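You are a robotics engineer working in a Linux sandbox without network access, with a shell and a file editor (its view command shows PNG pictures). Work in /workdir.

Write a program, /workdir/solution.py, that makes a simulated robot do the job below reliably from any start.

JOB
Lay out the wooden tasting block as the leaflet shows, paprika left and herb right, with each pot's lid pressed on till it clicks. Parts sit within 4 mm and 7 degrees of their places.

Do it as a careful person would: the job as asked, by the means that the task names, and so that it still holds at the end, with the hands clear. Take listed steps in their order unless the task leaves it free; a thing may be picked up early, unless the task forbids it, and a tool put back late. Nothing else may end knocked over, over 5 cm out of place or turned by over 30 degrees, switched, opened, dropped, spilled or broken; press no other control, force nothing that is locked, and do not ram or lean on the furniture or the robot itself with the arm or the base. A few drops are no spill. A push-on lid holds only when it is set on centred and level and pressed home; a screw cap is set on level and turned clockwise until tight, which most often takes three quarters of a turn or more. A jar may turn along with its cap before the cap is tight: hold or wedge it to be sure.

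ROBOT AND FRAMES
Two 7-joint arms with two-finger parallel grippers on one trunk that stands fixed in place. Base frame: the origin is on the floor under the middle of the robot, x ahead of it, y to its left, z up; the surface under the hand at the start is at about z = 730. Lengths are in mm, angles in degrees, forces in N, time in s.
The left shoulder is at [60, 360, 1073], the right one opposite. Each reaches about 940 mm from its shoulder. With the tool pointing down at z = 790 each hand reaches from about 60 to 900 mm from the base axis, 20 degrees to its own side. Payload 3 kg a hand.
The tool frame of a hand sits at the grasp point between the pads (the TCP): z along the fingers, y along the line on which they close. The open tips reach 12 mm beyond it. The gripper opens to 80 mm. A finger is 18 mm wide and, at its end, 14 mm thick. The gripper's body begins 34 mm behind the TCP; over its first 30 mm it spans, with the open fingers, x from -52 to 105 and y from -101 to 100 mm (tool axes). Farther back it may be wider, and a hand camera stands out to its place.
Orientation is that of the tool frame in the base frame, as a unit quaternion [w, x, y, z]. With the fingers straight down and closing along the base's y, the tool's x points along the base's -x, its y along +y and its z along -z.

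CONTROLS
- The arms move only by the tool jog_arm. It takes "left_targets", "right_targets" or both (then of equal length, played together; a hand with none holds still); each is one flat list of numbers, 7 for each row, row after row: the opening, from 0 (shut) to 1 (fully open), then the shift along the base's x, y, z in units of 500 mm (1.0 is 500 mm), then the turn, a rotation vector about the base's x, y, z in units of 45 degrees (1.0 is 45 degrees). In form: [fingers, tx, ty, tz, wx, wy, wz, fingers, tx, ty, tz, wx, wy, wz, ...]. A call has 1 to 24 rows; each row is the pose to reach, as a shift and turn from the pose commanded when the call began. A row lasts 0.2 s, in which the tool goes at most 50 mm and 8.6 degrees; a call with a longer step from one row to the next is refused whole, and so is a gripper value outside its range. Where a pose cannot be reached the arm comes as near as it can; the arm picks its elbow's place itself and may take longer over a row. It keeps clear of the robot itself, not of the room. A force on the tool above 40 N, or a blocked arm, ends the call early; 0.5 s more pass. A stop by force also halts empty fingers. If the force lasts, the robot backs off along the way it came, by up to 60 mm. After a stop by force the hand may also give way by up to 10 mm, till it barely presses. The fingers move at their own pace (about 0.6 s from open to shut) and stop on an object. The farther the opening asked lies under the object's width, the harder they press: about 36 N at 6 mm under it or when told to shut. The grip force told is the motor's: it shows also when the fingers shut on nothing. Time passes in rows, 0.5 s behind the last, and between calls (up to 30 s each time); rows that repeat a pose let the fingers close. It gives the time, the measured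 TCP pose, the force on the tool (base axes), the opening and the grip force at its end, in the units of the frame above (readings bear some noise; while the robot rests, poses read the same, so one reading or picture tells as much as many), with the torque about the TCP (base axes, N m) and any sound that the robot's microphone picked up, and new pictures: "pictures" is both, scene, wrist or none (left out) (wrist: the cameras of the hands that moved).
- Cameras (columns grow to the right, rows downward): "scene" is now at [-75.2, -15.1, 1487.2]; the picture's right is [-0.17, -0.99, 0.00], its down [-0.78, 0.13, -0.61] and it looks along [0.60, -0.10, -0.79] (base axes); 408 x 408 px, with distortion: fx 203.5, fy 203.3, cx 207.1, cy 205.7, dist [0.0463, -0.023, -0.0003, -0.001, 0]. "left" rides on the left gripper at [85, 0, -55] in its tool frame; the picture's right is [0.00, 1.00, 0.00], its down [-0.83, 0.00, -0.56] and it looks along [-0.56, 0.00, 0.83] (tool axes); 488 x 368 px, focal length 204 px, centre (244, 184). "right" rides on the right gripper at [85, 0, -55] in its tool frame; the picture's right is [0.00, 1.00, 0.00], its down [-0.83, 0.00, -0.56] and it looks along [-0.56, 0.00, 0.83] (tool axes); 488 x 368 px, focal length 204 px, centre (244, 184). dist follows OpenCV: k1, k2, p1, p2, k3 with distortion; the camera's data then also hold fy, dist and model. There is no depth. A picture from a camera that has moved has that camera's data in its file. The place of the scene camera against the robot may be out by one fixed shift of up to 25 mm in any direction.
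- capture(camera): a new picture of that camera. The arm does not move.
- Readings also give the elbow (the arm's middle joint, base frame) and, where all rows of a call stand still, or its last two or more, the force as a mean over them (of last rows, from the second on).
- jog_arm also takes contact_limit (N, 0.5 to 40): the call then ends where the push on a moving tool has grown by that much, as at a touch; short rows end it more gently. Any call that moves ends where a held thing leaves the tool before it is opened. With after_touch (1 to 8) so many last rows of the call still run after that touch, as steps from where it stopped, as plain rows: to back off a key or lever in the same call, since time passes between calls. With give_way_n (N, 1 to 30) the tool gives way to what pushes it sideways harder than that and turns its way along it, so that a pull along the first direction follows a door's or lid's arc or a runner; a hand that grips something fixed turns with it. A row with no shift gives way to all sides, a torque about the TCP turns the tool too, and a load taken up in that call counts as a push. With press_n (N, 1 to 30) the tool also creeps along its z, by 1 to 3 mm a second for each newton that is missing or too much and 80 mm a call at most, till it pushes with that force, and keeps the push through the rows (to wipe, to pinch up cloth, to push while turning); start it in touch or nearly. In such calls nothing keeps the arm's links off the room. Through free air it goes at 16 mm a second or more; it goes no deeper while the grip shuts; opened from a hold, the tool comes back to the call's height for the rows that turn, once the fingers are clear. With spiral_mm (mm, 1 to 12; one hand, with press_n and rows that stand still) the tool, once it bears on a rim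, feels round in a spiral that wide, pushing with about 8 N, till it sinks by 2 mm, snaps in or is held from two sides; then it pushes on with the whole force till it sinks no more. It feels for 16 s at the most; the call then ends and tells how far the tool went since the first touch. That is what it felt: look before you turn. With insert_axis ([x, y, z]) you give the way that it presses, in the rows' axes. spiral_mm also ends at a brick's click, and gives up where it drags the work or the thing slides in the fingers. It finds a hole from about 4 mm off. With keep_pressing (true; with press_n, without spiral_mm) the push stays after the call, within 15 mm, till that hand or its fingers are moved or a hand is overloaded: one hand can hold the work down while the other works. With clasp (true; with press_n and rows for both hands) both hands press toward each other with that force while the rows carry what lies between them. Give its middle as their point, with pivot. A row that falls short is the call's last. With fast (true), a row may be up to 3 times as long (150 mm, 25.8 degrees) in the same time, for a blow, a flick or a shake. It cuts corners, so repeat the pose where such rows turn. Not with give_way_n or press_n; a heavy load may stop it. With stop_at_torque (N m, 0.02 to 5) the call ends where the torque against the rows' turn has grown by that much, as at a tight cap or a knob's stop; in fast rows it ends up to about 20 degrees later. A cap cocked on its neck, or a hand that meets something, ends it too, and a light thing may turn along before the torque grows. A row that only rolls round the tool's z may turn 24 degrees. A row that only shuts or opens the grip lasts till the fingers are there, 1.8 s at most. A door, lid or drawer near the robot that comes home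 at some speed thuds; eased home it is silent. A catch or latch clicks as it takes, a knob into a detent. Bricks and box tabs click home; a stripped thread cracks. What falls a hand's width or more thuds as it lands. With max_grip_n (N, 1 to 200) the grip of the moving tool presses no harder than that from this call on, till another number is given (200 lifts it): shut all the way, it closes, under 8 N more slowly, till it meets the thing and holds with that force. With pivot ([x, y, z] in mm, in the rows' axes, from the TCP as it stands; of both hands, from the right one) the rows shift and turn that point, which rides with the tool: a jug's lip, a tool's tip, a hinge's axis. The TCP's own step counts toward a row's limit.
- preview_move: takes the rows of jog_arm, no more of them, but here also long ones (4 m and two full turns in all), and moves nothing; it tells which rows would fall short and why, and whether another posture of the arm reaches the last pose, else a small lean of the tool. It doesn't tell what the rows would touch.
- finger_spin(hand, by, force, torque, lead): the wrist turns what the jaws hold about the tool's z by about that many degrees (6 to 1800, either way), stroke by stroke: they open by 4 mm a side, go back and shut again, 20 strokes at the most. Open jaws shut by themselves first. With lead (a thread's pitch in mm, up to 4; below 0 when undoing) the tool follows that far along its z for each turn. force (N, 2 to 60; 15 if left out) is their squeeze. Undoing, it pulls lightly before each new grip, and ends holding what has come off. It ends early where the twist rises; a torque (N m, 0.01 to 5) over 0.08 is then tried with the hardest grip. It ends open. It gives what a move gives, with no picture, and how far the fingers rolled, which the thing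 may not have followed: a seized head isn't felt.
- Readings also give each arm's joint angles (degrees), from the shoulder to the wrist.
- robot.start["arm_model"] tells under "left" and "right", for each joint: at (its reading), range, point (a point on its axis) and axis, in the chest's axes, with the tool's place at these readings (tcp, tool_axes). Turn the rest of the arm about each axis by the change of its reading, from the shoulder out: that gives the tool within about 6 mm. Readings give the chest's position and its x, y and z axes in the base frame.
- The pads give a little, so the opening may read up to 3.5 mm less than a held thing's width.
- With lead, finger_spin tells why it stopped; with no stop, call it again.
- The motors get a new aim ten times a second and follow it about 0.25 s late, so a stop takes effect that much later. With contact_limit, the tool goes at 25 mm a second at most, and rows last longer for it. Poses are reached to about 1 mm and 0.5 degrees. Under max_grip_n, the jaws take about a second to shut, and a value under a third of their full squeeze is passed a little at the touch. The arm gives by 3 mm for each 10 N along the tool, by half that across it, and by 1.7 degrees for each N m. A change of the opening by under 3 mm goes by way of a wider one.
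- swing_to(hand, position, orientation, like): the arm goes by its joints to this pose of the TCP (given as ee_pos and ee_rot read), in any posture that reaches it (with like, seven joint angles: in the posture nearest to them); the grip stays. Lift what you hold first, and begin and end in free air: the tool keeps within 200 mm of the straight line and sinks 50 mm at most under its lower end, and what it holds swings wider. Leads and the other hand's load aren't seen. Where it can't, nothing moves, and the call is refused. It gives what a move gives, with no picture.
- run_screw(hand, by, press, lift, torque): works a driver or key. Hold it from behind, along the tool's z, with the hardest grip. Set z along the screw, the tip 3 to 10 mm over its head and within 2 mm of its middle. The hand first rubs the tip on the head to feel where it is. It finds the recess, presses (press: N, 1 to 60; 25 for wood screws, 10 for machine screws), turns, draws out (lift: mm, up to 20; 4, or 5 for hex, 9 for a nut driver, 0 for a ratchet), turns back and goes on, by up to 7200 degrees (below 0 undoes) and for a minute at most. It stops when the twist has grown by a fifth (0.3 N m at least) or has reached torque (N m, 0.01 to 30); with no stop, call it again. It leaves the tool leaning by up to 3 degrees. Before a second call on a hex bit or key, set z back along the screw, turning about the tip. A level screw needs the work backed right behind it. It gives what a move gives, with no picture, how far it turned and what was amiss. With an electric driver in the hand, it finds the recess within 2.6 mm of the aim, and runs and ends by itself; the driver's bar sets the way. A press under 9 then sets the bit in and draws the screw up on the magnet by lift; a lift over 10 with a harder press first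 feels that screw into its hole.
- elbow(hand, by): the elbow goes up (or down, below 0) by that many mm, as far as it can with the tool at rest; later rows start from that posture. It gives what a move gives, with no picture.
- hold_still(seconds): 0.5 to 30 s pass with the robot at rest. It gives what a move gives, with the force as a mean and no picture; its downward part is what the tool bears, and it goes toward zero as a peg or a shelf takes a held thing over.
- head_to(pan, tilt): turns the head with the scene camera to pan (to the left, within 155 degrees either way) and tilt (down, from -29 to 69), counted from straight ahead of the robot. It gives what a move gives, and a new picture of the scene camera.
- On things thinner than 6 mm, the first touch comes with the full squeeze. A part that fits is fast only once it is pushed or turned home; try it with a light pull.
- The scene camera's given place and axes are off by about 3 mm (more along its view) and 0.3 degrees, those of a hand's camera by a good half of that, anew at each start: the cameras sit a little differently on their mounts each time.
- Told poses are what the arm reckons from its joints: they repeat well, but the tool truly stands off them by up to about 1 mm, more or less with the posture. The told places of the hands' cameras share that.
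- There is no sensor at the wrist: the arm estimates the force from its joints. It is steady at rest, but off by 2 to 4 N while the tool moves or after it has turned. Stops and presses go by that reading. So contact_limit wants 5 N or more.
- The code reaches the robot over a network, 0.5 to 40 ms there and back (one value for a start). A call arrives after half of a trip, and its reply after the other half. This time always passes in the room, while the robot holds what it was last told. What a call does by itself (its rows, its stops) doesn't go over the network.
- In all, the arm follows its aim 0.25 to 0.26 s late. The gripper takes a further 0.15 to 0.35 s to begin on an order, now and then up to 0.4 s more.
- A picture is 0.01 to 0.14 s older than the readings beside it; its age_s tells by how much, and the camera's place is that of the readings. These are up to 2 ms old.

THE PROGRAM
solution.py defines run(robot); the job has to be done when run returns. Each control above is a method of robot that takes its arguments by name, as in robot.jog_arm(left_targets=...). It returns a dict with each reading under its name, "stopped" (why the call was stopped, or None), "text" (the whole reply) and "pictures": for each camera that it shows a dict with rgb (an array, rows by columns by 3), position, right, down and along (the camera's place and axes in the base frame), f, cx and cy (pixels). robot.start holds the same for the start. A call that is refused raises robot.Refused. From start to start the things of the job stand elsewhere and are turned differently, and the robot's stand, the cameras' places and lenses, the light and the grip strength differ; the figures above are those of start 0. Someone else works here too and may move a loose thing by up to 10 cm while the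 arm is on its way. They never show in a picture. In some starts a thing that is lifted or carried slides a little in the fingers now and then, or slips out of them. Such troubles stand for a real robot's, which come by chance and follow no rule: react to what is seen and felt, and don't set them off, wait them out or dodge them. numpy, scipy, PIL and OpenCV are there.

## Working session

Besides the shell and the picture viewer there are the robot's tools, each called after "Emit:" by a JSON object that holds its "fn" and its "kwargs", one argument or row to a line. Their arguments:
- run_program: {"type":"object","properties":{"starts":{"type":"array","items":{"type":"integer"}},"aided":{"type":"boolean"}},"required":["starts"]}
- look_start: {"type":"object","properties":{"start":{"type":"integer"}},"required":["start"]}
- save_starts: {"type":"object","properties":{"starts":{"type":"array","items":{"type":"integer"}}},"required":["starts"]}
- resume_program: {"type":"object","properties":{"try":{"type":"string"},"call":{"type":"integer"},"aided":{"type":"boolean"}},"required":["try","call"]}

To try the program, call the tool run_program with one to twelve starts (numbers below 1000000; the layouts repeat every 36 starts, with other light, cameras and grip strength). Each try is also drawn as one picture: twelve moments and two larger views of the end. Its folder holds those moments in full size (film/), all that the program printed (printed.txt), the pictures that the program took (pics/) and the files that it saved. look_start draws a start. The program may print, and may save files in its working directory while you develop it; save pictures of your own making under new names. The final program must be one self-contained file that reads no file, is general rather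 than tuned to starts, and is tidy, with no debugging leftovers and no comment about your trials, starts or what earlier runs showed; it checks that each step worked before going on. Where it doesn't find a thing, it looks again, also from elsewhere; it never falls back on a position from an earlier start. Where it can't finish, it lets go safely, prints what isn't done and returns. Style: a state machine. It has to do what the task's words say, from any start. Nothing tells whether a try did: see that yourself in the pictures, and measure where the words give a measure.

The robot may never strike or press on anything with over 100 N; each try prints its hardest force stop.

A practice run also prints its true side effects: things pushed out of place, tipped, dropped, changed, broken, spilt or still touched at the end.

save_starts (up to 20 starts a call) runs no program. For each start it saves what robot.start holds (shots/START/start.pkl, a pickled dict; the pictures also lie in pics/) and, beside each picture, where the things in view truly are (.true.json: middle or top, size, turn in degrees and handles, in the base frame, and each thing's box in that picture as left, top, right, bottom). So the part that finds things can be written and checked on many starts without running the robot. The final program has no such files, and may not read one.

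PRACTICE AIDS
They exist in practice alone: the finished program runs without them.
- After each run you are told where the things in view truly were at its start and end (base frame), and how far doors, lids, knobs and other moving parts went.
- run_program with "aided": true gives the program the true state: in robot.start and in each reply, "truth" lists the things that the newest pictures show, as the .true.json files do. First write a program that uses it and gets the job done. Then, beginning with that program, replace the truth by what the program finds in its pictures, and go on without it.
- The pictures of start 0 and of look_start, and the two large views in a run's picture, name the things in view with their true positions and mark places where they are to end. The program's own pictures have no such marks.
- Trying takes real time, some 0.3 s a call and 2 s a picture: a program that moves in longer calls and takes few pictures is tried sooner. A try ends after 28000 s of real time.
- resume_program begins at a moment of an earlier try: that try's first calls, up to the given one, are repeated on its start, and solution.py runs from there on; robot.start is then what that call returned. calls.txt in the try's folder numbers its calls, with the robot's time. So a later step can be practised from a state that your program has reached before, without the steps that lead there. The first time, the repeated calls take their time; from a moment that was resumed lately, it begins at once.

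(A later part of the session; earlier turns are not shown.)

```bash
cd /workdir; cat src/b_motion.py
```

```text
from a_geometry import *

PARKING = {"left": (400.0, 500.0, 910.0), "right": (400.0, -500.0, 910.0)}


class Setback(Exception):
    """A step did not work out as planned."""


class Body:
    """The robot and its newest readings."""

    def __init__(self, robot):
        self.robot = robot
        self.reading = robot.start
        self.clicks = 0
        chest = shift(*robot.start["chest position"])
        chest[:3, :3] = Rotation.from_matrix(np.array(robot.start["chest axes"]).T).as_matrix()
        self.arms = {name: Arm(self, name, Kinematics(robot.start["arm_model"][name], chest)) for name in HANDS}

    def call(self, control, **arguments):
        try:
            reply = getattr(self.robot, control)(**arguments)
        except self.robot.Refused as refusal:
            raise Setback(f"{control} was refused: {refusal}") from refusal
        self.reading = {**self.reading, **reply}
        self.clicks += "snap" in str(reply.get("heard"))
        return reply


class Arm:
    """An arm with its hand. The bias corrects the places that it tells, the mount those of its camera."""

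    TRAVEL_Z = 910.0

    def __init__(self, body, name, kinematics):
        self.body, self.name, self.kinematics = body, name, kinematics
        self.bias, self.mount = np.eye(4), np.eye(4)
        self.asked_opening = 80.0
        self.aim = self.pose
        self.parking = tool_pose(PARKING[name])

    @property
    def pose(self):
        w, x, y, z = self.body.reading[self.name + "_ee_rot"]
        pose = shift(*self.body.reading[self.name + "_ee_pos"])
        pose[:3, :3] = Rotation.from_quat([x, y, z, w]).as_matrix()
        return self.bias @ pose

    @property
    def joints(self):
        return np.array(self.body.reading[self.name + "_joint angles"], float)

    @property
    def opening(self):
        return self.body.reading[self.name + "_opening"]

    @property
    def parked(self):
        return distance(self.pose, self.parking) < 10

    def correct(self, bias, mount):
        self.bias, self.aim, self.mount = bias @ self.bias, bias @ self.aim, self.mount @ mount

    def jog(self, poses, **options):
        """Pass through the poses, one a row, in one call. Rows count from the pose last asked for."""
        start, rows = self.aim, []
        for pose in poses:
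            rows += [self.asked_opening / 80, *(pose[:3, 3] - start[:3, 3]) / 500, *rotation_between(start, pose) / 45]
        reply = self.body.call("jog_arm", **{self.name + "_targets": [float(v) for v in rows]}, **options)
        if "on the row's line" in (reply["stopped"] or ""):
            along = unit(poses[-1][:3, 3] - start[:3, 3])
            self.aim = shift(*along * (along @ (self.pose[:3, 3] - start[:3, 3]))) @ start
        else:
            self.aim = self.pose if reply["stopped"] or "press_n" in options else poses[-1]
        return reply

    def line(self, goal, step=25.0, **options):
        """Go straight to a nearby pose; the reply tells whether the move was stopped."""
        start = self.aim
        spin = rotation_between(start, goal)
        count = min(23, int(max(distance(start, goal) / step, np.linalg.norm(spin) / 6)) + 1)
        poses = []
        for share in np.linspace(0, 1, count + 1)[1:]:
            pose = shift(*(start[:3, 3] + share * (goal[:3, 3] - start[:3, 3])))
            pose[:3, :3] = Rotation.from_rotvec(share * spin, degrees=True).as_matrix() @ start[:3, :3]
            poses.append(pose)
        return self.jog(poses + poses[-1:], **options)

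    def go(self, goal, step=25.0, **options):
        """Go straight to a nearby pose through free air."""
        for _ in range(2):
            reply = self.line(goal, step, **options)
            if reply["stopped"]:
                raise Setback(f"the {self.name} hand was stopped: {reply['stopped']}")
            if distance(self.pose, goal) < 3:
                return
            self.aim = self.pose
        raise Setback(f"the {self.name} hand fell short")

    def touch(self, goal, force, step=2.5):
        """Go down to a pose, and a little beyond, till the hand bears on something; gives the height left."""
        reply = self.line(shift(z=-6 - 0.4 * (force - 8)) @ goal, step, contact_limit=force)
        if "left the tool" in (reply["stopped"] or ""):
            raise Setback(f"the {self.name} hand lost its hold")
        return self.pose[2, 3] - goal[2, 3]

    def rise(self, height, step=20.0):
        if self.aim[2, 3] < height - 3:
            self.go(shift(z=height - self.aim[2, 3]) @ self.aim, step)

    def set_opening(self, opening, **options):
        self.asked_opening = opening
        return self.jog([self.aim], **options)

    def swing(self, joints, pose=None):
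        pose = self.kinematics.forward(joints)[0] if pose is None else pose
        x, y, z, w = Rotation.from_matrix(pose[:3, :3]).as_quat()
        reply = self.body.call("swing_to", hand=self.name, position=(inverse(self.bias) @ pose)[:3, 3].tolist(),
                               orientation=[float(v) for v in (w, x, y, z)], like=[float(v) for v in joints])
        self.aim = self.pose if reply["stopped"] else pose
        if reply["stopped"]:
            raise Setback(f"the {self.name} arm was stopped: {reply['stopped']}")

    def unfold(self):
        """From any posture to one with the elbow ahead and inward, which all later moves keep."""
        x, y, z = self.aim[:3, 3]
        if abs(y) > 510:
            self.go(shift(480 - x, 300 * np.sign(y) - y, max(0.0, 960 - z)) @ self.aim)
        self.swing(np.array([15.0 if self.name == "right" else 0.0, 12, 0, 104, 0, 64, 15]))
        self.swing(self.kinematics.solve(self.pose), self.pose)

    def route(self, goal):
        """Poses on the straight way to the goal, turning the way that the wrist allows, and their joint angles."""
        joints = self.kinematics.solve(goal)
        if joints is None:
            raise Setback(f"the {self.name} hand cannot reach that far")
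        first, last = (np.r_[pose[:3, 3], tool_angles(pose)] for pose in (self.pose, goal))
        roll = (joints[6] - self.joints[6]) * np.sign(self.kinematics.forward(joints)[2][6, 2])
        last[3] += 360 * round((first[3] + roll - last[3]) / 360)
        poses = [self.kinematics.drawn_in(tool_pose(key[:3], *key[3:])) for key in np.linspace(first, last, 9)[1:-1]]
        return [(pose, self.kinematics.solve(pose)) for pose in poses] + [(goal, joints)]

    def keeps_to(self, way):
        """Whether one swing to the end of a way stays close to all of it."""
        end = way[-1][1]
        for share, (pose, _) in zip(np.linspace(0, 1, len(way) + 1)[1:], way[:-1]):
            passed = self.kinematics.forward(self.joints + share * (end - self.joints))[0]
            if distance(passed, pose) > 45 or passed[2, 3] < pose[2, 3] - 10 or passed[:3, 2] @ pose[:3, 2] < 0.99:
                return False
        return True

    def travel(self, goal):
        """Up to a height that clears everything, then across to the goal, which lies at least that high."""
        self.rise(self.TRAVEL_Z)
        way = self.route(goal)
        while way:
            stops = [i for i, (_, joints) in enumerate(way[:-1])
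                     if joints is not None and self.kinematics.slack(joints) > 4 and joints[3] > 45] + [len(way) - 1]
            stop = max((i for i in stops if self.keeps_to(way[:i + 1])), default=stops[0])
            self.swing(way[stop][1], way[stop][0])
            way = way[stop + 1:]

    def above(self, pose):
        return shift(z=max(0.0, self.TRAVEL_Z - pose[2, 3])) @ pose

    def vantages(self, target, height=925.0):
        """Three poses at one point, as nearly over a target as the arm reaches, that see it from three sides."""
        ahead = target[:2, 3] - self.kinematics.shoulder[:2]
        bearing = np.degrees(np.arctan2(ahead[1], ahead[0]))
        for back in range(15, 600, 15):
            x, y = target[:2, 3] - back * unit(ahead)
            poses = [tool_pose((x, y, height), bearing + side) for side in (-65, 0, 65)]
            if all(self.kinematics.strain(pose) < 8 for pose in poses):
                return poses
        raise Setback(f"the {self.name} hand cannot look there")
```

```bash
cd /workdir; cat src/d_vision.py
```

```text
from a_geometry import *

UP = np.array([0, 0, 1.0])
GREY, BLUE, NOT_WOOD = np.full(3, 1 / 3), np.array([0, 0, 1.0]), np.array([-0.3, 0, 1.0])
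NOT_FLAVOUR = {"paprika": np.array([-0.75, 1.0, 0]), "herb": np.array([1.0, -0.7, 0])}


@dataclass
class Edges:
    """Points on a thing's edges, in its frame. Each has the directions along and across the edge, the normal of
    a face that must be turned to the camera for it to show, and a mix of colours that rises across it."""
    points: np.ndarray
    along: np.ndarray
    across: np.ndarray
    facing: np.ndarray
    mix: np.ndarray

    def __post_init__(self):
        for name, values in vars(self).items():
            setattr(self, name, np.broadcast_to(values, self.points.shape))

    def __add__(self, other):
        return Edges(*map(np.vstack, zip(vars(self).values(), vars(other).values())))

    def __getitem__(self, chosen):
        return Edges(*(values[chosen] for values in vars(self).values()))

    def moved(self, pose):
        directions = (values @ pose[:3, :3].T for values in (self.along, self.across, self.facing))
        return Edges(apply(pose, self.points), *directions, self.mix)


def circle(x, y, z, diameter, mix=GREY):
    angles = np.linspace(0, 2 * np.pi, int(np.clip(1.1 * diameter, 16, 44)), endpoint=False)
    outward = np.c_[np.cos(angles), np.sin(angles), np.zeros_like(angles)]
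    return Edges(outward * diameter / 2 + [x, y, z], np.cross(UP, outward), outward, UP, mix)


def rectangle(x, y, width, length, spacing, mix=GREY):
    points, outward = [], []
    for normal, depth, breadth in ((np.array([1.0, 0, 0]), width, length), (np.array([0, 1.0, 0]), length, width)):
        count = int((breadth - 3) / spacing) + 1
        for side in (normal, -normal):
            for offset in (np.arange(count) - (count - 1) / 2) * spacing:
                points.append(np.array([x, y, 0]) + side * depth / 2 + np.cross(UP, side) * offset)
                outward.append(side)
    return Edges(np.array(points), np.cross(UP, outward), np.array(outward), UP, mix)


@dataclass
class Looks:
    """How a thing shows: the edges on its top that give it away, more that help to measure it, and the
    turn after which its top looks the same."""
    top: Edges
    edges: Edges
    symmetry: float


def slab_looks(size, openings, mix, symmetry):
    """Dark openings, and an outline: the top's where the wall is turned away, the foot's where the wall shows."""
    top = rectangle(0, 0, *size[:2], 5, mix)
    foot = top.moved(shift(z=-size[2]))
    outline = replace(top, facing=-top.across) + replace(foot, facing=foot.across)
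    holes = [circle(x, y, 0, width) if width == length else rectangle(x, y, width, length, 5 if length > 20 else 2)
             for x, y, width, length in openings]
    rims = [replace(hole, facing=0.2 * UP - hole.across) if width > 20 else hole
            for hole, (_, _, width, _) in zip(holes, openings)]
    return Looks(sum(holes, top), sum(rims, outline), symmetry)


def pot_looks():
    """The dip inside its white rim, and the coloured band round the wall."""
    dip, upper, lower = circle(0, 0, 38, 39.5, BLUE), circle(0, 0, 28, 43.6, BLUE), circle(0, 0, 18, 43.6, BLUE)
    band = replace(upper, across=UP, facing=upper.across) + replace(lower, across=-UP, facing=lower.across)
    return Looks(dip, dip + band, 0)


def lid_looks(mix):
    """The top edge where the wall is turned away, and the foot where the wall shows."""
    top, foot = circle(0, 0, 11.5, 50, mix), circle(0, 0, 0, 51, mix)
    return Looks(top, replace(top, facing=-top.across) + replace(foot, facing=foot.across), 0)


LOOKS = {
    ("board", None): Looks(*[rectangle(0, 0, *BOARD_SIZE, 12, -NOT_WOOD)] * 2, 180),
    ("block", None): slab_looks(BLOCK_SIZE, [(side * x, *rest) for x, *rest in sum(BLOCK_OPENINGS.values(), [])
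                                             for side in (-1, 1)], NOT_WOOD, 360),
    ("holder", None): slab_looks(HOLDER_SIZE, sum(HOLDER_OPENINGS.values(), []), GREY, 360),
    **{("pot", flavour): pot_looks() for flavour in FLAVOURS},
    **{("lid", flavour): lid_looks(NOT_FLAVOUR[flavour]) for flavour in FLAVOURS},
}


def nudge(values):
    """A shift and a turn, given as six numbers, as a pose."""
    pose = shift(*values[:3])
    pose[:3, :3] = Rotation.from_rotvec(values[3:6], degrees=True).as_matrix()
    return pose


def tint_distances(rgb):
    """For each tint, how many pixels it is from anywhere in the picture to the nearest pixel of that tint.
    The bluest of the pale pixels are the board's, and give the picture's colour cast."""
    colours = cv2.GaussianBlur(rgb, (0, 0), 0.6) + 10
    level, ratios = colours.mean(2), np.log(colours[..., [0, 2]] / colours[..., 1:2])
    white = (level > 60) & (colours.max(2) < 250) & (np.abs(ratios[..., 0] - 0.04) < 0.14) & (ratios[..., 1] > -0.26)
    cast, bright = 0.0, 255.0
    if white.any():
        blueness = ratios[white] @ [-1, 1]
        cast = np.median(ratios[white][blueness >= np.percentile(blueness, 70)], 0)
        bright = np.percentile(level[white], 90)
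    red, blue = np.moveaxis(ratios - cast, -1, 0)
    neutral = (np.abs(red) < 0.12) & (np.abs(blue) < 0.16)
    paprika = (red > 0.3) & (blue < -0.35) & (red - 0.35 * blue > 0.55)
    masks = {"paprika": paprika, "herb": (red < 0.05) & (red + blue < -0.3),
             "wood": (red > 0.08) & (blue < -0.15) & ~paprika,
             "dark": neutral & (level < 0.6 * bright), "white": neutral & (level > 0.35 * bright)}
    return {tint: cv2.distanceTransform((~mask).astype(np.uint8), cv2.DIST_L2, 3) for tint, mask in masks.items()}


class View:
    """A picture of a hand's camera. A solid is a box that hides things: its pose, low corner and high corner."""

    def __init__(self, picture, arm, solids):
        self.rgb = picture["rgb"].astype(np.float32)
        self.tints = tint_distances(self.rgb)
        self.focal, self.centre = picture["f"], np.array([picture["cx"], picture["cy"]]) - 0.5
        axes = Rotation.from_matrix(np.c_[picture["right"], picture["down"], picture["along"]])
        self.pose = arm.bias @ nudge(np.r_[picture["position"], axes.as_rotvec(degrees=True)]) @ arm.mount
        self.arm, self.solids = arm, solids

    @property
    def eye(self):
        return self.pose[:3, 3]

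    def remounted(self, mount, bias=np.eye(4)):
        view = copy(self)
        view.pose = bias @ self.pose @ mount
        return view

    def project(self, points):
        local = (points - self.eye) @ self.pose[:3, :3]
        return local[..., :2] / np.maximum(local[..., 2:], 1e-3) * self.focal + self.centre

    def sample(self, pixels):
        """The colours at a grid of pixel positions."""
        return cv2.remap(self.rgb, pixels.astype(np.float32), None, cv2.INTER_CUBIC, borderMode=cv2.BORDER_REPLICATE)

    def tint_gaps(self, points, tint):
        """How far, in mm across the line of sight, each point is from anything of this tint."""
        height, width = self.rgb.shape[:2]
        pixels = np.round(self.project(points)).astype(int)
        gaps = self.tints[tint][pixels[..., 1].clip(0, height - 1), pixels[..., 0].clip(0, width - 1)]
        return gaps * ((points - self.eye) @ self.pose[:3, 2]) / self.focal

    def first_hits(self, rays, solids):
        """How many times its own length each ray goes from the eye till it enters a solid."""
        hits = np.full(len(rays), np.inf)
        for pose, low, high in solids:
            eye, local = apply(inverse(pose), self.eye), rays @ pose[:3, :3] + 1e-9
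            a, b = (low - eye) / local, (high - eye) / local
            enters, leaves = np.minimum(a, b).max(1), np.maximum(a, b).min(1)
            hits = np.where((enters <= leaves) & (leaves >= 0), np.minimum(hits, enters), hits)
        return hits

    def depths(self, solids):
        """A picture of how far along the line of sight the nearest solid is."""
        height, width = self.rgb.shape[:2]
        pixels = np.stack(np.meshgrid(np.arange(0.5, width, 2), np.arange(0.5, height, 2)), -1)
        rays = np.dstack([(pixels - self.centre) / self.focal, np.ones(pixels.shape[:2])]) @ self.pose[:3, :3].T
        hits = self.first_hits(rays.reshape(-1, 3), solids).reshape(pixels.shape[:2])
        return cv2.resize(hits.astype(np.float32), (width, height), interpolation=cv2.INTER_NEAREST)

    def sees(self, points, solids=()):
        pixels = self.project(points)
        seen = ((pixels > 4) & (pixels < np.array(self.rgb.shape[1::-1]) - 5)).all(1)
        seen[seen] = self.first_hits(points[seen] - self.eye, [*self.solids, *solids]) > 1
        return seen

    def showing(self, edges, solids):
        return ((edges.facing * unit(self.eye - edges.points)).sum(1) > 0.03) & self.sees(edges.points, solids)

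    def trace(self, edges, reach):
        """Look across each edge point, in quarters of a pixel out to reach: where it lies, the direction across,
        and how clearly the colours step up at each place (1 is just clear)."""
        pixels = self.project(edges.points)
        along = unit(self.project(edges.points + 0.1 * edges.along) - pixels)
        normals = along[:, ::-1] * [1, -1]
        normals *= np.sign(((self.project(edges.points + 0.1 * edges.across) - pixels) * normals).sum(1))[:, None]
        lines = pixels[:, None] + np.arange(-reach - 4, reach + 4.1, 0.25)[:, None] * normals[:, None]
        colours = sum(self.sample(lines + side * along[:, None]) for side in (-1, 0, 1)) / 3
        profiles = (colours * edges.mix[:, None]).sum(2)
        steps = gaussian_filter1d(profiles, 2.5, order=1) - 0.7 * gaussian_filter1d(profiles, 7, order=1).clip(0)
        level = gaussian_filter1d(colours.mean(2), 12)
        return pixels, normals, (4 * steps / (0.8 + 0.02 * level))[:, 16:-16]


@dataclass
class Fit:
    """A thing's pose as the pictures show it. Of the edge points that should show, so many (count) and such
    a share (support) were found, and such a share in the last view; doubt is the uncertainty of its place."""
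    pose: np.ndarray
    mount: np.ndarray
    count: int = 0
    support: float = 0.0
    last_support: float = 0.0
    doubt: float = np.inf


class Sighting:
    """The edges of a thing that some views should show, traced in their pictures."""

    def __init__(self, looks, pose, views, solids, reach):
        self.pose, self.views = pose, views
        edges = looks.edges.moved(pose)
        showing = [view.showing(edges, solids) for view in views]
        self.points = [looks.edges.points[chosen] for chosen in showing]
        traces = [view.trace(edges[chosen], reach) for view, chosen in zip(views, showing) if chosen.any()]
        nothing = np.zeros((0, 2)), np.zeros((0, 2)), np.zeros((0, int(8 * reach) + 1))
        self.pixels, self.normals, self.steps = map(np.vstack, zip(nothing, *traces))

    def slopes(self, count):
        """How far each point goes across its edge as the thing (six numbers) and the camera (six more) move."""
        columns = []
        for step in np.eye(12)[:count] * 1e-3:
            pixels = np.vstack([view.remounted(nudge(step[6:])).project(apply(self.pose @ nudge(step), points))
                                for view, points in zip(self.views, self.points)])
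            columns.append(((pixels - self.pixels) * self.normals).sum(1) / 1e-3)
        return np.stack(columns, 1)

    def peaks(self):
        """For each point, how far away the clearest step lies, and whether it is clear."""
        rows, places = np.arange(len(self.steps)), self.steps[:, 1:-1].argmax(1) + 1
        before, peak, after = (self.steps[rows, places + step] for step in (-1, 0, 1))
        places = places + 0.5 * np.clip((before - after) / (before - 2 * peak + after - 1e-9), -1, 1)
        return (places - self.steps.shape[1] // 2) / 4, peak >= np.maximum(np.maximum(before, after), 1)


def align(looks, pose, views, solids):
    """Of all poses within some millimetres and degrees, the one at which most edges are met."""
    sighting = Sighting(looks, pose, views, solids, 16)
    shifts, yaws = np.linspace(-9, 9, 25), np.linspace(-3, 3, 13) if looks.symmetry else [0.0]
    moves = np.stack(np.meshgrid(shifts, shifts, 0, 0, 0, yaws), -1).reshape(-1, 6).astype(np.float32)
    scores = -0.05 * (moves[:, :2] ** 2).sum(1) - 0.3 * moves[:, 5] ** 2
    for slopes, steps in zip(sighting.slopes(6).astype(np.float32), sighting.steps):
        worth = np.r_[0, np.log(maximum_filter1d(steps, 3).clip(0.7, 8) / 0.7), 0]
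        scores += worth.take((moves @ slopes * 4 + len(worth) / 2).astype(int), mode="clip")
    return pose @ nudge(moves[scores.argmax()])


ON_LEVEL = (6.0, 6.0, 0.01, 0.01, 0.01, 3.0)
MOUNT_PLAY = (1.5, 1.5, 3.0, 0.25, 0.25, 0.25)


def fit(looks, pose, views, solids=(), freedom=ON_LEVEL, reaches=(2, 1.5, 1.5)):
    """Move a pose until the thing's edges lie on those in the views. The freedom tells how far it is likely
    to be off; six more numbers let the camera move on its mount as well."""
    spread, start = np.array(freedom), align(looks, pose, views, solids)
    values = np.zeros(12)
    for reach in reaches:
        sighting = Sighting(looks, start @ nudge(values), [view.remounted(nudge(values[6:])) for view in views],
                            solids, reach)
        (misses, clear), slopes = sighting.peaks(), sighting.slopes(len(spread))
        if not clear.any():
            return Fit(pose, np.eye(4))
        for width in reach * np.array([1, 0.7, 0.5, 0.4, 0.4]):
            weights = clear / (1 + (misses / width) ** 2) ** 2
            information = slopes.T @ (slopes * weights[:, None]) + np.diag(spread ** -2.0)
            step = np.linalg.solve(information, slopes.T @ (weights * misses) - values[:len(spread)] / spread ** 2)
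            values[:len(spread)] += step
            misses = misses - slopes @ step
    met = clear & (np.abs(misses) < np.maximum(0.8, 0.6 * np.linalg.norm(slopes[:, :3], axis=1)))
    last = met[len(met) - len(sighting.points[-1]):]
    doubt = np.sqrt(np.linalg.eigvalsh(np.linalg.inv(information)[:2, :2]).max())
    return Fit(start @ nudge(values), nudge(values[6:]), met.sum(), met.mean(), last.sum() / max(len(last), 1), doubt)


def search(looks, views, foot, area, count):
    """The likeliest poses of a thing at the height foot, within an area (low and high corner), from above."""
    top = looks.top
    cell = max(2.5, np.linalg.norm(top.points[:, :2], axis=1).max() / 45)
    radius = int(np.linalg.norm(top.points[:, :2], axis=1).max() / cell) + 2
    xs, ys = (np.arange(low - radius * cell, high + radius * cell, cell) for low, high in zip(*area))
    grid = np.stack(np.meshgrid(xs, ys, foot + top.points[0, 2], indexing="ij"), -1)[:, :, 0]
    rises, seen_by = np.zeros((2, len(xs), len(ys)), np.float32), 0
    for view in views:
        seen = view.sees(grid.reshape(-1, 3)).reshape(grid.shape[:2])
        seen = cv2.erode(seen.astype(np.uint8), np.ones((3, 3), np.uint8))
        colours = cv2.GaussianBlur(view.sample(view.project(grid)), (0, 0), 0.8)
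        rise = np.array(np.gradient(colours @ top.mix[0])) / (10 + colours.mean(2))
        rises += seen * rise / (np.linalg.norm(rise, axis=0) + 0.05)
        seen_by = seen_by + seen
    rises /= np.maximum(seen_by, 1) ** 0.75
    best, best_yaw = np.full(grid.shape[:2], -np.inf), np.zeros(grid.shape[:2])
    for yaw in np.arange(0, looks.symmetry or 1, 2.5):
        edges, kernels = top.moved(turn("z", yaw)), np.zeros((2, 2 * radius + 1, 2 * radius + 1), np.float32)
        rows, columns = np.round(edges.points[:, :2] / cell).astype(int).T + radius
        np.add.at(kernels, (slice(None), rows, columns), edges.across[:, :2].T)
        scores = sum(cv2.filter2D(*pair, borderType=cv2.BORDER_CONSTANT) for pair in zip(rises, (-1, -1), kernels))
        best, best_yaw = np.maximum(best, scores), np.where(scores > best, yaw, best_yaw)
    peaks = np.argwhere(best == maximum_filter(best, 9))
    peaks = peaks[((peaks >= radius) & (peaks < np.array(best.shape) - radius)).all(1)]
    peaks = peaks[np.argsort(-best[tuple(peaks.T)])[:count]]
    return [planar(xs[i], ys[j], foot, best_yaw[i, j]) for i, j in peaks]


def surface(boxes, spacing):
    """Small patches that cover some boxes: their middles, and their normals, as long as they are large."""
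    middles, normals = [], []
    for low, high in np.array(boxes, float):
        cell = (high - low) / np.maximum(1, np.round((high - low) / spacing))
        for axis, normal in enumerate(np.eye(3) * cell.prod() / cell):
            for side, level in ((-1, low[axis]), (1, high[axis])):
                ticks = [[level] if i == axis else np.arange(low[i] + cell[i] / 2, high[i], cell[i]) for i in range(3)]
                middles.append(np.stack(np.meshgrid(*ticks), -1).reshape(-1, 3))
                normals.append(np.broadcast_to(side * normal, middles[-1].shape))
    return np.vstack(middles), np.vstack(normals)


class Silhouettes:
    """Finds a thin part that lies any way up, as the pose in which it covers most of its tint and least of
    anything else. Pixels that other things of that tint account for tell nothing either way."""

    MIDDLE = shift(z=36)

    def __init__(self, kind, tint, views, solids, alike):
        self.kind, self.views = kind, views
        self.depths = [view.depths([*view.solids, *solids]) for view in views]
        self.evidence = []
        for view in views:
            tinted = cv2.morphologyEx((view.tints[tint] == 0).astype(np.uint8), cv2.MORPH_CLOSE, np.ones((5, 5)))
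            worth = np.where(tinted, np.isinf(view.depths(alike)), -1.0)
            if tint == "wood":
                around = cv2.medianBlur(view.rgb.astype(np.uint8), 41) + 10.0
                contrast = np.linalg.norm(np.log((cv2.GaussianBlur(view.rgb, (0, 0), 1) + 10) / around), axis=2)
                worth = np.minimum(worth, 8 * contrast - 0.8)
            self.evidence.append(cv2.GaussianBlur(worth.astype(np.float32), (0, 0), 1.0))
        self.random = np.random.default_rng(0)

    def readings(self, points):
        """For each view, what it tells of a grid of points, and whether they are in sight."""
        for view, depths, evidence in zip(self.views, self.depths, self.evidence):
            pixels = view.project(points).astype(np.float32)
            seen = (points - view.eye) @ view.pose[:3, 2] < cv2.remap(depths, pixels, None, cv2.INTER_NEAREST)
            yield view, cv2.remap(evidence, pixels, None, cv2.INTER_LINEAR) * seen, seen

    def rate(self, centres, turns, spacing):
        """For each pose, the evidence that the part would cover, and the size of all that it would cover."""
        middles, normals = surface(SHAPES[self.kind], spacing)
        axes = turns.as_matrix().transpose(0, 2, 1)
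        points, normals = (middles - self.MIDDLE[:3, 3]) @ axes + centres[:, None], normals @ axes
        worth = size = 0.0
        for view, evidence, seen in self.readings(points):
            rays = view.eye - points
            sizes = (normals * rays).sum(2).clip(0) / (rays ** 2).sum(2) ** 1.5
            worth, size = worth + (sizes * evidence).sum(1), size + (sizes * seen).sum(1)
        return worth - 0.05 * size * (TABLE_Z - points[..., 2].min(1)).clip(0), size

    def evolve(self, centres, turns, spread):
        """Keep the best poses and try others near them, ever nearer; gives the best one and how well it fits."""
        for step in np.geomspace(spread, 0.25, int(8 * np.log(4 * spread))):
            worth, size = self.rate(centres, turns, max(2.5, min(6.0, 3 * step)))
            best = np.argsort(-worth)[:max(6, int(8 * step))]
            pose = nudge(np.r_[centres[best[0]], turns[best[0]].as_rotvec(degrees=True)]) @ inverse(self.MIDDLE)
            quality = worth[best[0]] / (size[best[0]] + 0.005)
            parents = np.repeat(best, 20)
            changes = self.random.normal(0, step, (len(parents), 6)) * self.random.random((len(parents), 6))
            changes[::20] = 0
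            centres = centres[parents] + changes[:, :3]
            turns = Rotation.from_rotvec(3 * changes[:, 3:], degrees=True) * turns[parents]
        return pose, quality

    def refine(self, pose):
        return self.evolve((pose @ self.MIDDLE)[None, :3, 3], Rotation.from_matrix([pose[:3, :3]]), 2.0)

    def search(self, area):
        """Start from places in an area (low and high corner) at which all views show the tint."""
        places = self.random.uniform([*area[0], TABLE_Z], [*area[1], TABLE_Z + 100], (1000, 500, 3))
        _, evidence, seen = zip(*self.readings(places))
        chances = (np.sum(evidence, 0) / (np.sum(seen, 0) + 1)).ravel()
        centres = np.repeat(places.reshape(-1, 3)[np.argsort(-chances)[:600]], 10, 0)
        return self.evolve(centres, Rotation.from_quat(self.random.normal(size=(len(centres), 4))), 8.0)
```

```bash
cd /workdir; cat src/e_scene.py src/c_plan.py
```

```text
from b_motion import *
from d_vision import *


def patch(width, length, z, spacing):
    xs, ys = (np.linspace(-side / 2, side / 2, int(side / spacing) + 1) for side in (width, length))
    return np.stack(np.meshgrid(xs, ys, z), -1).reshape(-1, 3)


# Points at which a thing has its own tint, which is its flavour where no other is named.
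SKIN = {"board": patch(680, 280, 0, 30), "block": patch(245, 135, 0, 15), "holder": patch(160, 65, 0, 10),
        "pot": patch(24, 24, POT_HEIGHT, 4), "lid": np.vstack([cylinder_points(r, 10, 10) for r in (8, 15, 22)]),
        "cracker": np.vstack([patch(0, 48, 66, 2), *(patch(0, 52, z, 52) for z in range(36, 64, 4))]),
        "sign": POINTS["sign"][::2], "spoon": POINTS["spoon"][::2]}
TINT = {"board": "white", "block": "wood", "holder": "dark", "spoon": "wood"}
TABLE_AREA = (380.0, -650.0), (1000.0, 400.0)
MAY_LEAN = (6.0, 6.0, 6.0, 15.0, 15.0, 3.0)


@dataclass(eq=False)
class Thing:
    """A thing, with its pose in the frame of what carries it: another thing, a hand, or nothing."""
    kind: str
    flavour: str | None
    local: np.ndarray
    carrier: object = None
    lost: bool = False
    clicked: bool = False

    def __str__(self):
        return f"{self.flavour or ''} {self.kind}".strip()

    @property
    def pose(self):
        return self.local if self.carrier is None else self.carrier.pose @ self.local

    def set_pose(self, pose):
        self.local = pose if self.carrier is None else inverse(self.carrier.pose) @ pose

    def put_on(self, carrier, local):
        self.carrier, self.local = carrier, local

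    @property
    def held(self):
        return isinstance(self.carrier, Arm)

    @property
    def tint(self):
        return TINT.get(self.kind, self.flavour)

    @property
    def looks(self):
        return LOOKS[self.kind, self.flavour]

    @property
    def solids(self):
        margin = 2.5 * (self.kind in THIN + ROUND)
        return [(self.pose, np.array(low) - margin, np.array(high) + margin) for low, high in BOXES[self.kind]]


def area_around(pose, reach):
    return pose[:2, 3] - reach, pose[:2, 3] + reach


class Scene:
    """What is known of the things on the table."""

    def __init__(self):
        self.things = []
        self.board = self.block = None

    def all(self, kind):
        return [thing for thing in self.things if thing.kind == kind]

    def others(self, *left_out):
        return [thing for thing in self.things if not (thing.lost or thing.held or thing in left_out)]

    def solids(self, thing):
        """What may hide a thing."""
        below = [thing.carrier] if thing.kind == "lid" else []
        return [solid for other in self.others(thing, *below) for solid in other.solids]

    def obstacles(self, *left_out):
        return np.vstack([apply(thing.pose, POINTS[thing.kind]) for thing in self.others(*left_out)])

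    def inside_board(self, pose):
        """How far a place lies inside the board's edge."""
        return (np.array(BOARD_SIZE) / 2 - np.abs(apply(inverse(self.board.pose), pose[:3, 3])[:2])).min()

    def share(self, thing, views, tint=None):
        """The share of a thing that has the right tint, of all that is in sight and not before its like."""
        tint = tint or thing.tint
        if tint is None:
            return max(self.share(thing, views, flavour) for flavour in FLAVOURS)
        points, matches = apply(thing.pose, SKIN[thing.kind]), []
        alike = [solid for other in self.others(thing) if other.tint == tint and other.kind in THIN + ROUND
                 for solid in other.solids] if thing.kind in THIN else []
        for view in views:
            seen = view.sees(points, self.solids(thing)) & view.sees(points + 90 * unit(points - view.eye), alike)
            matches += list(view.tint_gaps(points[seen], tint) < 2.5)
        return np.mean(matches) if len(matches) >= 10 else 0.0

    def try_at(self, thing, pose, views):
        """Fit a thing near a pose and leave it there; gives the fit, and the share of it that has the right tint."""
        thing.set_pose(pose)
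        solids = self.solids(thing)
        best = fit(thing.looks, pose, views, solids, MAY_LEAN if lean_of(pose) > 5 else ON_LEVEL)
        if thing.kind == "lid" and thing.carrier is None and best.support < 0.8:
            leaning = fit(thing.looks, best.pose, views, solids, MAY_LEAN, reaches=(8, 6, 4, 3, 2, 1.5, 1.5))
            best = leaning if leaning.support > best.support + 0.15 and leaning.pose[2, 3] > TABLE_Z - 3 else best
        thing.set_pose(best.pose)
        return best, self.share(thing, views) * (best.count >= 15)

    def measure(self, thing, views):
        """Refine the pose of a thing that should be about where it was; tells whether it is."""
        before = thing.pose
        least_support, most_doubt = (0.4, 2.5) if thing.kind in ROUND else (0.5, 1.0)
        for recent in (views, views[-1:])[:len(views)]:
            found, share = self.try_at(thing, before, recent)
            if share > 0.35 and min(found.support, found.last_support) > least_support and found.doubt < most_doubt:
                return True
        thing.set_pose(before)
        return False

    def confirm(self, thing, views):
        """Whether a thing is where it is thought to be."""
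        return self.share(thing, views) > 0.25 if thing.kind in THIN or thing.clicked else self.measure(thing, views)

    def stances(self, thing, pose):
        """The poses that a thing may have where it shows from above."""
        if thing.kind in ROUND:
            inside = self.inside_board(pose)
            return [pose] * int(inside > -30) + [shift(z=TABLE_Z - BOARD_Z) @ pose] * int(-130 < inside < -15)
        if thing.kind == "board":
            return [pose if pose[0, 1] > 0 else pose @ turn("z", 180)]
        return [pose, pose @ turn("z", 180)]

    def find(self, thing, views, area):
        """Look for a thing, with what it carries, anywhere in an area; tells whether it was found."""
        before, rated = thing.local, []
        load = [part for part in self.others() if part.carrier is thing]
        foot = {"block": BOARD_Z + BLOCK_SIZE[2], "holder": BOARD_Z + HOLDER_SIZE[2]}.get(thing.kind, BOARD_Z)
        taken = [other.pose for other in self.others(thing) if other.kind in (thing.kind, *ROUND) and other.carrier is None]
        for pose in search(thing.looks, views, foot, area, 2 if thing.kind in ("board", "block") else 8):
            if all(distance(pose, other) > 35 for other in taken):
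                for stance in self.stances(thing, pose):
                    found, share = self.try_at(thing, stance, views)
                    agreement = found.support * share
                    if load and agreement > 0.2:
                        agreement *= np.sqrt(np.mean([self.share(part, views) for part in load]))
                    rated.append((agreement, thing.local))
        agreement, local = max(rated, key=lambda item: item[0], default=(0, None))
        thing.lost = agreement < {"board": 0.2, "lid": 0.55, "pot": 0.3}.get(thing.kind, 0.4)
        thing.local = before if thing.lost else local
        return not thing.lost

    def find_again(self, thing, views, places, area):
        """Look for a lost thing at the places where it may be seated, and then anywhere in an area."""
        last = thing.pose
        for carrier, local in [(place.carrier, place.local) for place in places]:
            thing.put_on(carrier, local)
            if self.confirm(thing, views):
                thing.lost = False
                return True
        thing.put_on(None, last)
        return thing.kind not in THIN and self.find(thing, views, area)

    def add(self, kind, flavour, views):
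        """Look for one more thing of the set; a holder comes full, and its parts' tints tell their flavours."""
        thing = Thing(kind, flavour, np.eye(4))
        parts = [Thing(part, None, shift(x, y, -DEPTH[kind]), thing)
                 for part, openings in HOLDER_OPENINGS.items() for x, y, *_ in openings if kind == "holder"]
        self.things += [thing, *parts]
        self.find(thing, views, TABLE_AREA)
        for part in parts:
            if part.kind != "spoon" and not thing.lost:
                part.flavour = max(FLAVOURS, key=lambda tint: self.share(part, views, tint))
            part.lost = thing.lost or self.share(part, views) < 0.25
        return thing

    def find_block(self, views):
        self.things = []
        self.block = self.add("block", None, views)
        return not self.block.lost

    def take_stock(self, views):
        """Look for everything else; tells whether the set is complete."""
        self.things = [self.block]
        self.board = self.add("board", None, views)
        for kind, flavours in (("holder", (None, None)), ("lid", FLAVOURS), ("pot", FLAVOURS)):
            for flavour in flavours:
                self.add(kind, flavour, views)
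        found = Counter((thing.kind, thing.flavour) for thing in self.others())
        return not self.board.lost and all(
            found[kind, flavour] == (3 if kind == "cracker" else 1)
            for kind, flavour in STEPS if kind != "spoon") and found["spoon", None] == 2
from e_scene import *

# Per kind: the height of the grasp point over the foot, and the openings to take hold, when held and to let go.
GRASP_HEIGHT = {"cracker": 59.0, "sign": 56.0, "spoon": 60.0, "pot": 33.0, "lid": 13.5}
OPEN_TO_TAKE = {"cracker": 13.0, "sign": 16.0, "spoon": 22.0, "pot": 58.0, "lid": 64.0}
OPEN_HOLDING = {"cracker": (1.0, 5.0), "sign": (1.5, 6.0), "spoon": (3.0, 10.0), "pot": (40.0, 46.0), "lid": (47.0, 53.0)}
OPEN_TO_LEAVE = {"cracker": 10.0, "sign": 12.0, "spoon": 17.0, "pot": 52.0, "lid": 58.0}


@dataclass(eq=False)
class Place:
    """Where a part is to stand, in the frame of the thing that takes it (the board, to set it down a while)."""
    kind: str
    flavour: str | None
    carrier: Thing
    local: np.ndarray
    tries: int = 0

    @property
    def pose(self):
        return self.carrier.pose @ self.local

    @property
    def depth(self):
        return DEPTH.get(self.carrier.kind, 0.0)

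    def takes(self, part):
        return part.kind == self.kind and part.flavour in (self.flavour, None)


def leaflet_places(scene):
    """The places of all parts, in the leaflet's order."""
    places = []
    for kind, flavour in STEPS:
        if kind == "lid":
            pot = next(pot for pot in scene.all("pot") if pot.flavour == flavour)
            places.append(Place(kind, flavour, pot, shift(z=POT_HEIGHT - DEPTH["pot"])))
        else:
            side = -1 if flavour == "paprika" else 1
            places += [Place(kind, flavour, scene.block, shift(side * x, y, -DEPTH["block"]))
                       for x, y, *_ in BLOCK_OPENINGS[kind]]
    return places


@dataclass
class Transfer:
    """One hand takes a part to a place, with the tool at grasp in the part's frame, and spins it on the way."""
    cost: float
    arm: object = None
    part: Thing = None
    place: Place = None
    grasp: np.ndarray = None
    spin: float = 0.0

    @property
    def take(self):
        return self.part.pose @ self.grasp

    @property
    def put(self):
        return self.place.pose @ turn("z", self.spin) @ self.grasp


def grasps(kind):
    """Ways to hold an upright part, the plainest first, each with what its oddness costs."""
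    found = []
    if kind in ROUND:
        for tilt in (0, 8, -8, 16, -16, 24, -24, 32, -32, 40, -40, 46, -46, 52, -52):
            lean = np.radians(abs(tilt))
            tips = 12 * np.cos(lean) + 9.5 * np.sin(lean) - 12 if kind == "lid" else 0.0
            offsets = [(0, 0), (4, 0)] + [(0, 6)] * (abs(tilt) > 30) + [(4, 6), (5, 9)] * (kind == "pot" and abs(tilt) > 35)
            for up, back in offsets:
                pose = tool_pose((-back * np.sign(tilt), 0, GRASP_HEIGHT[kind] + tips + up), 0, tilt)
                found.append((abs(tilt) + 2 * up + 1.5 * back, pose))
    else:
        asides = {"cracker": (0, 12, -12), "sign": (0, 9, -9), "spoon": (0,)}[kind]
        for yaw in (90, 270) if kind == "cracker" else (0, 180):
            for tilt in (0, 8, -8, 16, -16, 23, -23, 30, -30, 36, -36):
                for up in (0, 4, 8):
                    for aside in asides:
                        pose = turn("z", yaw) @ tool_pose((aside, 0, GRASP_HEIGHT[kind] + up), 0, tilt)
                        found.append((abs(tilt) + 1.5 * up + abs(aside), pose))
    return sorted(found, key=lambda item: item[0])


GRASPS = {kind: grasps(kind) for kind in THIN + ROUND}


def pose_cost(arm, pose, opening, obstacles):
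    """What it costs to bring the tool down to a pose; infinity where it would not get there untouched."""
    if arm.kinematics.spare_reach(pose) < 3:
        return np.inf
    fingers, body = gripper_gaps(pose, opening, obstacles, BOARD_Z)
    if fingers < 2 or body < 4:
        return np.inf
    strain = arm.kinematics.strain(pose)
    if strain < np.inf and lean_of(pose) < 155:
        body = min(body, arm.kinematics.wrist_gap(pose, obstacles))
    return np.inf if body < 4 else max(0.0, 4 - fingers) * 2 + max(0.0, 14 - body) * 1.5 + strain


def best_spin(arm, grasp, pose, spins, opening, obstacles):
    """The cheapest of some spins (None for any) that make no difference to a part at a pose, and its cost."""
    ahead = np.degrees(np.arctan2(*(pose[:2, 3] - arm.kinematics.shoulder[:2])[::-1]))
    stride = 5 if lean_of(grasp) < 145 else 15
    spins = spins or [(0.0, ahead - tool_angles(pose @ grasp)[0] + spin) for spin in range(0, 360, stride)]
    best = np.inf, None
    options = [(extra + 0.02 * abs(wrap(tool_angles(pose @ turn("z", spin) @ grasp)[0] - ahead)), spin)
               for extra, spin in spins]
    for extra, spin in sorted(options):
        if extra < best[0]:
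            cost = extra + pose_cost(arm, pose @ turn("z", spin) @ grasp, opening, obstacles)
            if cost < best[0]:
                best = cost, spin
    return best


def near(points, pose):
    return points[np.linalg.norm(points[:, :2] - pose[:2, 3], axis=1) < 330]


def spins_to_take(part):
    """A round part may be taken from any side, but a leaning one only by its two level sides."""
    if part.kind in THIN:
        return [(0.0, 0)]
    downhill = np.degrees(np.arctan2(part.pose[2, 1], part.pose[2, 0]))
    return None if lean_of(part.pose) < 8 else [(0.0, downhill), (0.0, downhill + 180)]


def spins_to_leave(kind):
    return None if kind in ROUND else [(0.0, 0)] + [(40.0, 180)] * (kind == "cracker")


def plan_direct(arms, part, place, obstacles, limit=np.inf):
    """The cheapest way to take a part to a place in one go; one without an arm if none is under the limit."""
    at_start, at_goal = near(obstacles, part.pose), near(obstacles, place.pose)
    best = Transfer(limit)
    for oddness, grasp in GRASPS[part.kind]:
        for arm in arms:
            cost = oddness + 3 * arm.parked
            if cost < best.cost:
                taking, first = best_spin(arm, grasp, part.pose, spins_to_take(part), OPEN_TO_TAKE[part.kind], at_start)
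                if cost + taking < best.cost:
                    leaving, last = best_spin(arm, grasp, place.pose, spins_to_leave(part.kind),
                                              OPEN_TO_LEAVE[part.kind], at_goal)
                    if cost + taking + leaving < best.cost:
                        best = Transfer(cost + taking + leaving, arm, part, place, turn("z", first) @ grasp, last - first)
    return best


def plan_onward(transfer, places, obstacles):
    """The way to the first of some places that a part reaches in the hand that holds it, or None."""
    for place in places:
        cost, spin = best_spin(transfer.arm, transfer.grasp, place.pose, spins_to_leave(place.kind),
                               OPEN_TO_LEAVE[place.kind], near(obstacles, place.pose))
        if cost < np.inf:
            return replace(transfer, cost=cost, place=place, spin=spin)
    return None


def resting_places(scene, arms, part):
    """Free spots for a round part on the board and just before it, first those that both hands reach best."""
    obstacles = scene.obstacles(part)
    spots = [shift(x, y) for x, y, _ in patch(BOARD_SIZE[0] - 80, BOARD_SIZE[1] - 70, 0, 35)]
    spots += [shift(x, -BOARD_SIZE[1] / 2 - 50, TABLE_Z - BOARD_Z) for x in np.linspace(-280, 280, 9)]
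    places = [Place(part.kind, part.flavour, scene.board, spot) for spot in spots]
    places = [place for place in places if np.linalg.norm(obstacles[:, :2] - place.pose[:2, 3], axis=1).min() > 42]
    return sorted(places, key=lambda place: -min(arm.kinematics.spare_reach(tool_pose(place.pose[:3, 3])) for arm in arms))


def plan(scene, arms, part, place):
    """The next transfer that brings a part to its place: straight there, or to a rest where it is easier to take."""
    obstacles = scene.obstacles(part)
    level = lean_of(part.pose) < 8 or part.kind in THIN
    best = plan_direct(arms, part, place, obstacles) if level else Transfer(np.inf)
    if part.kind in ROUND and best.cost > 45:
        for rest in resting_places(scene, arms, part)[:16]:
            onward = plan_direct(arms, Thing(part.kind, part.flavour, rest.pose), place, obstacles, best.cost - 25)
            if onward.arm:
                first = plan_direct(arms, part, rest, obstacles, 2 * (best.cost - 25 - onward.cost))
                if first.arm:
                    best = replace(first, cost=first.cost / 2 + 25 + onward.cost)
    return best
```

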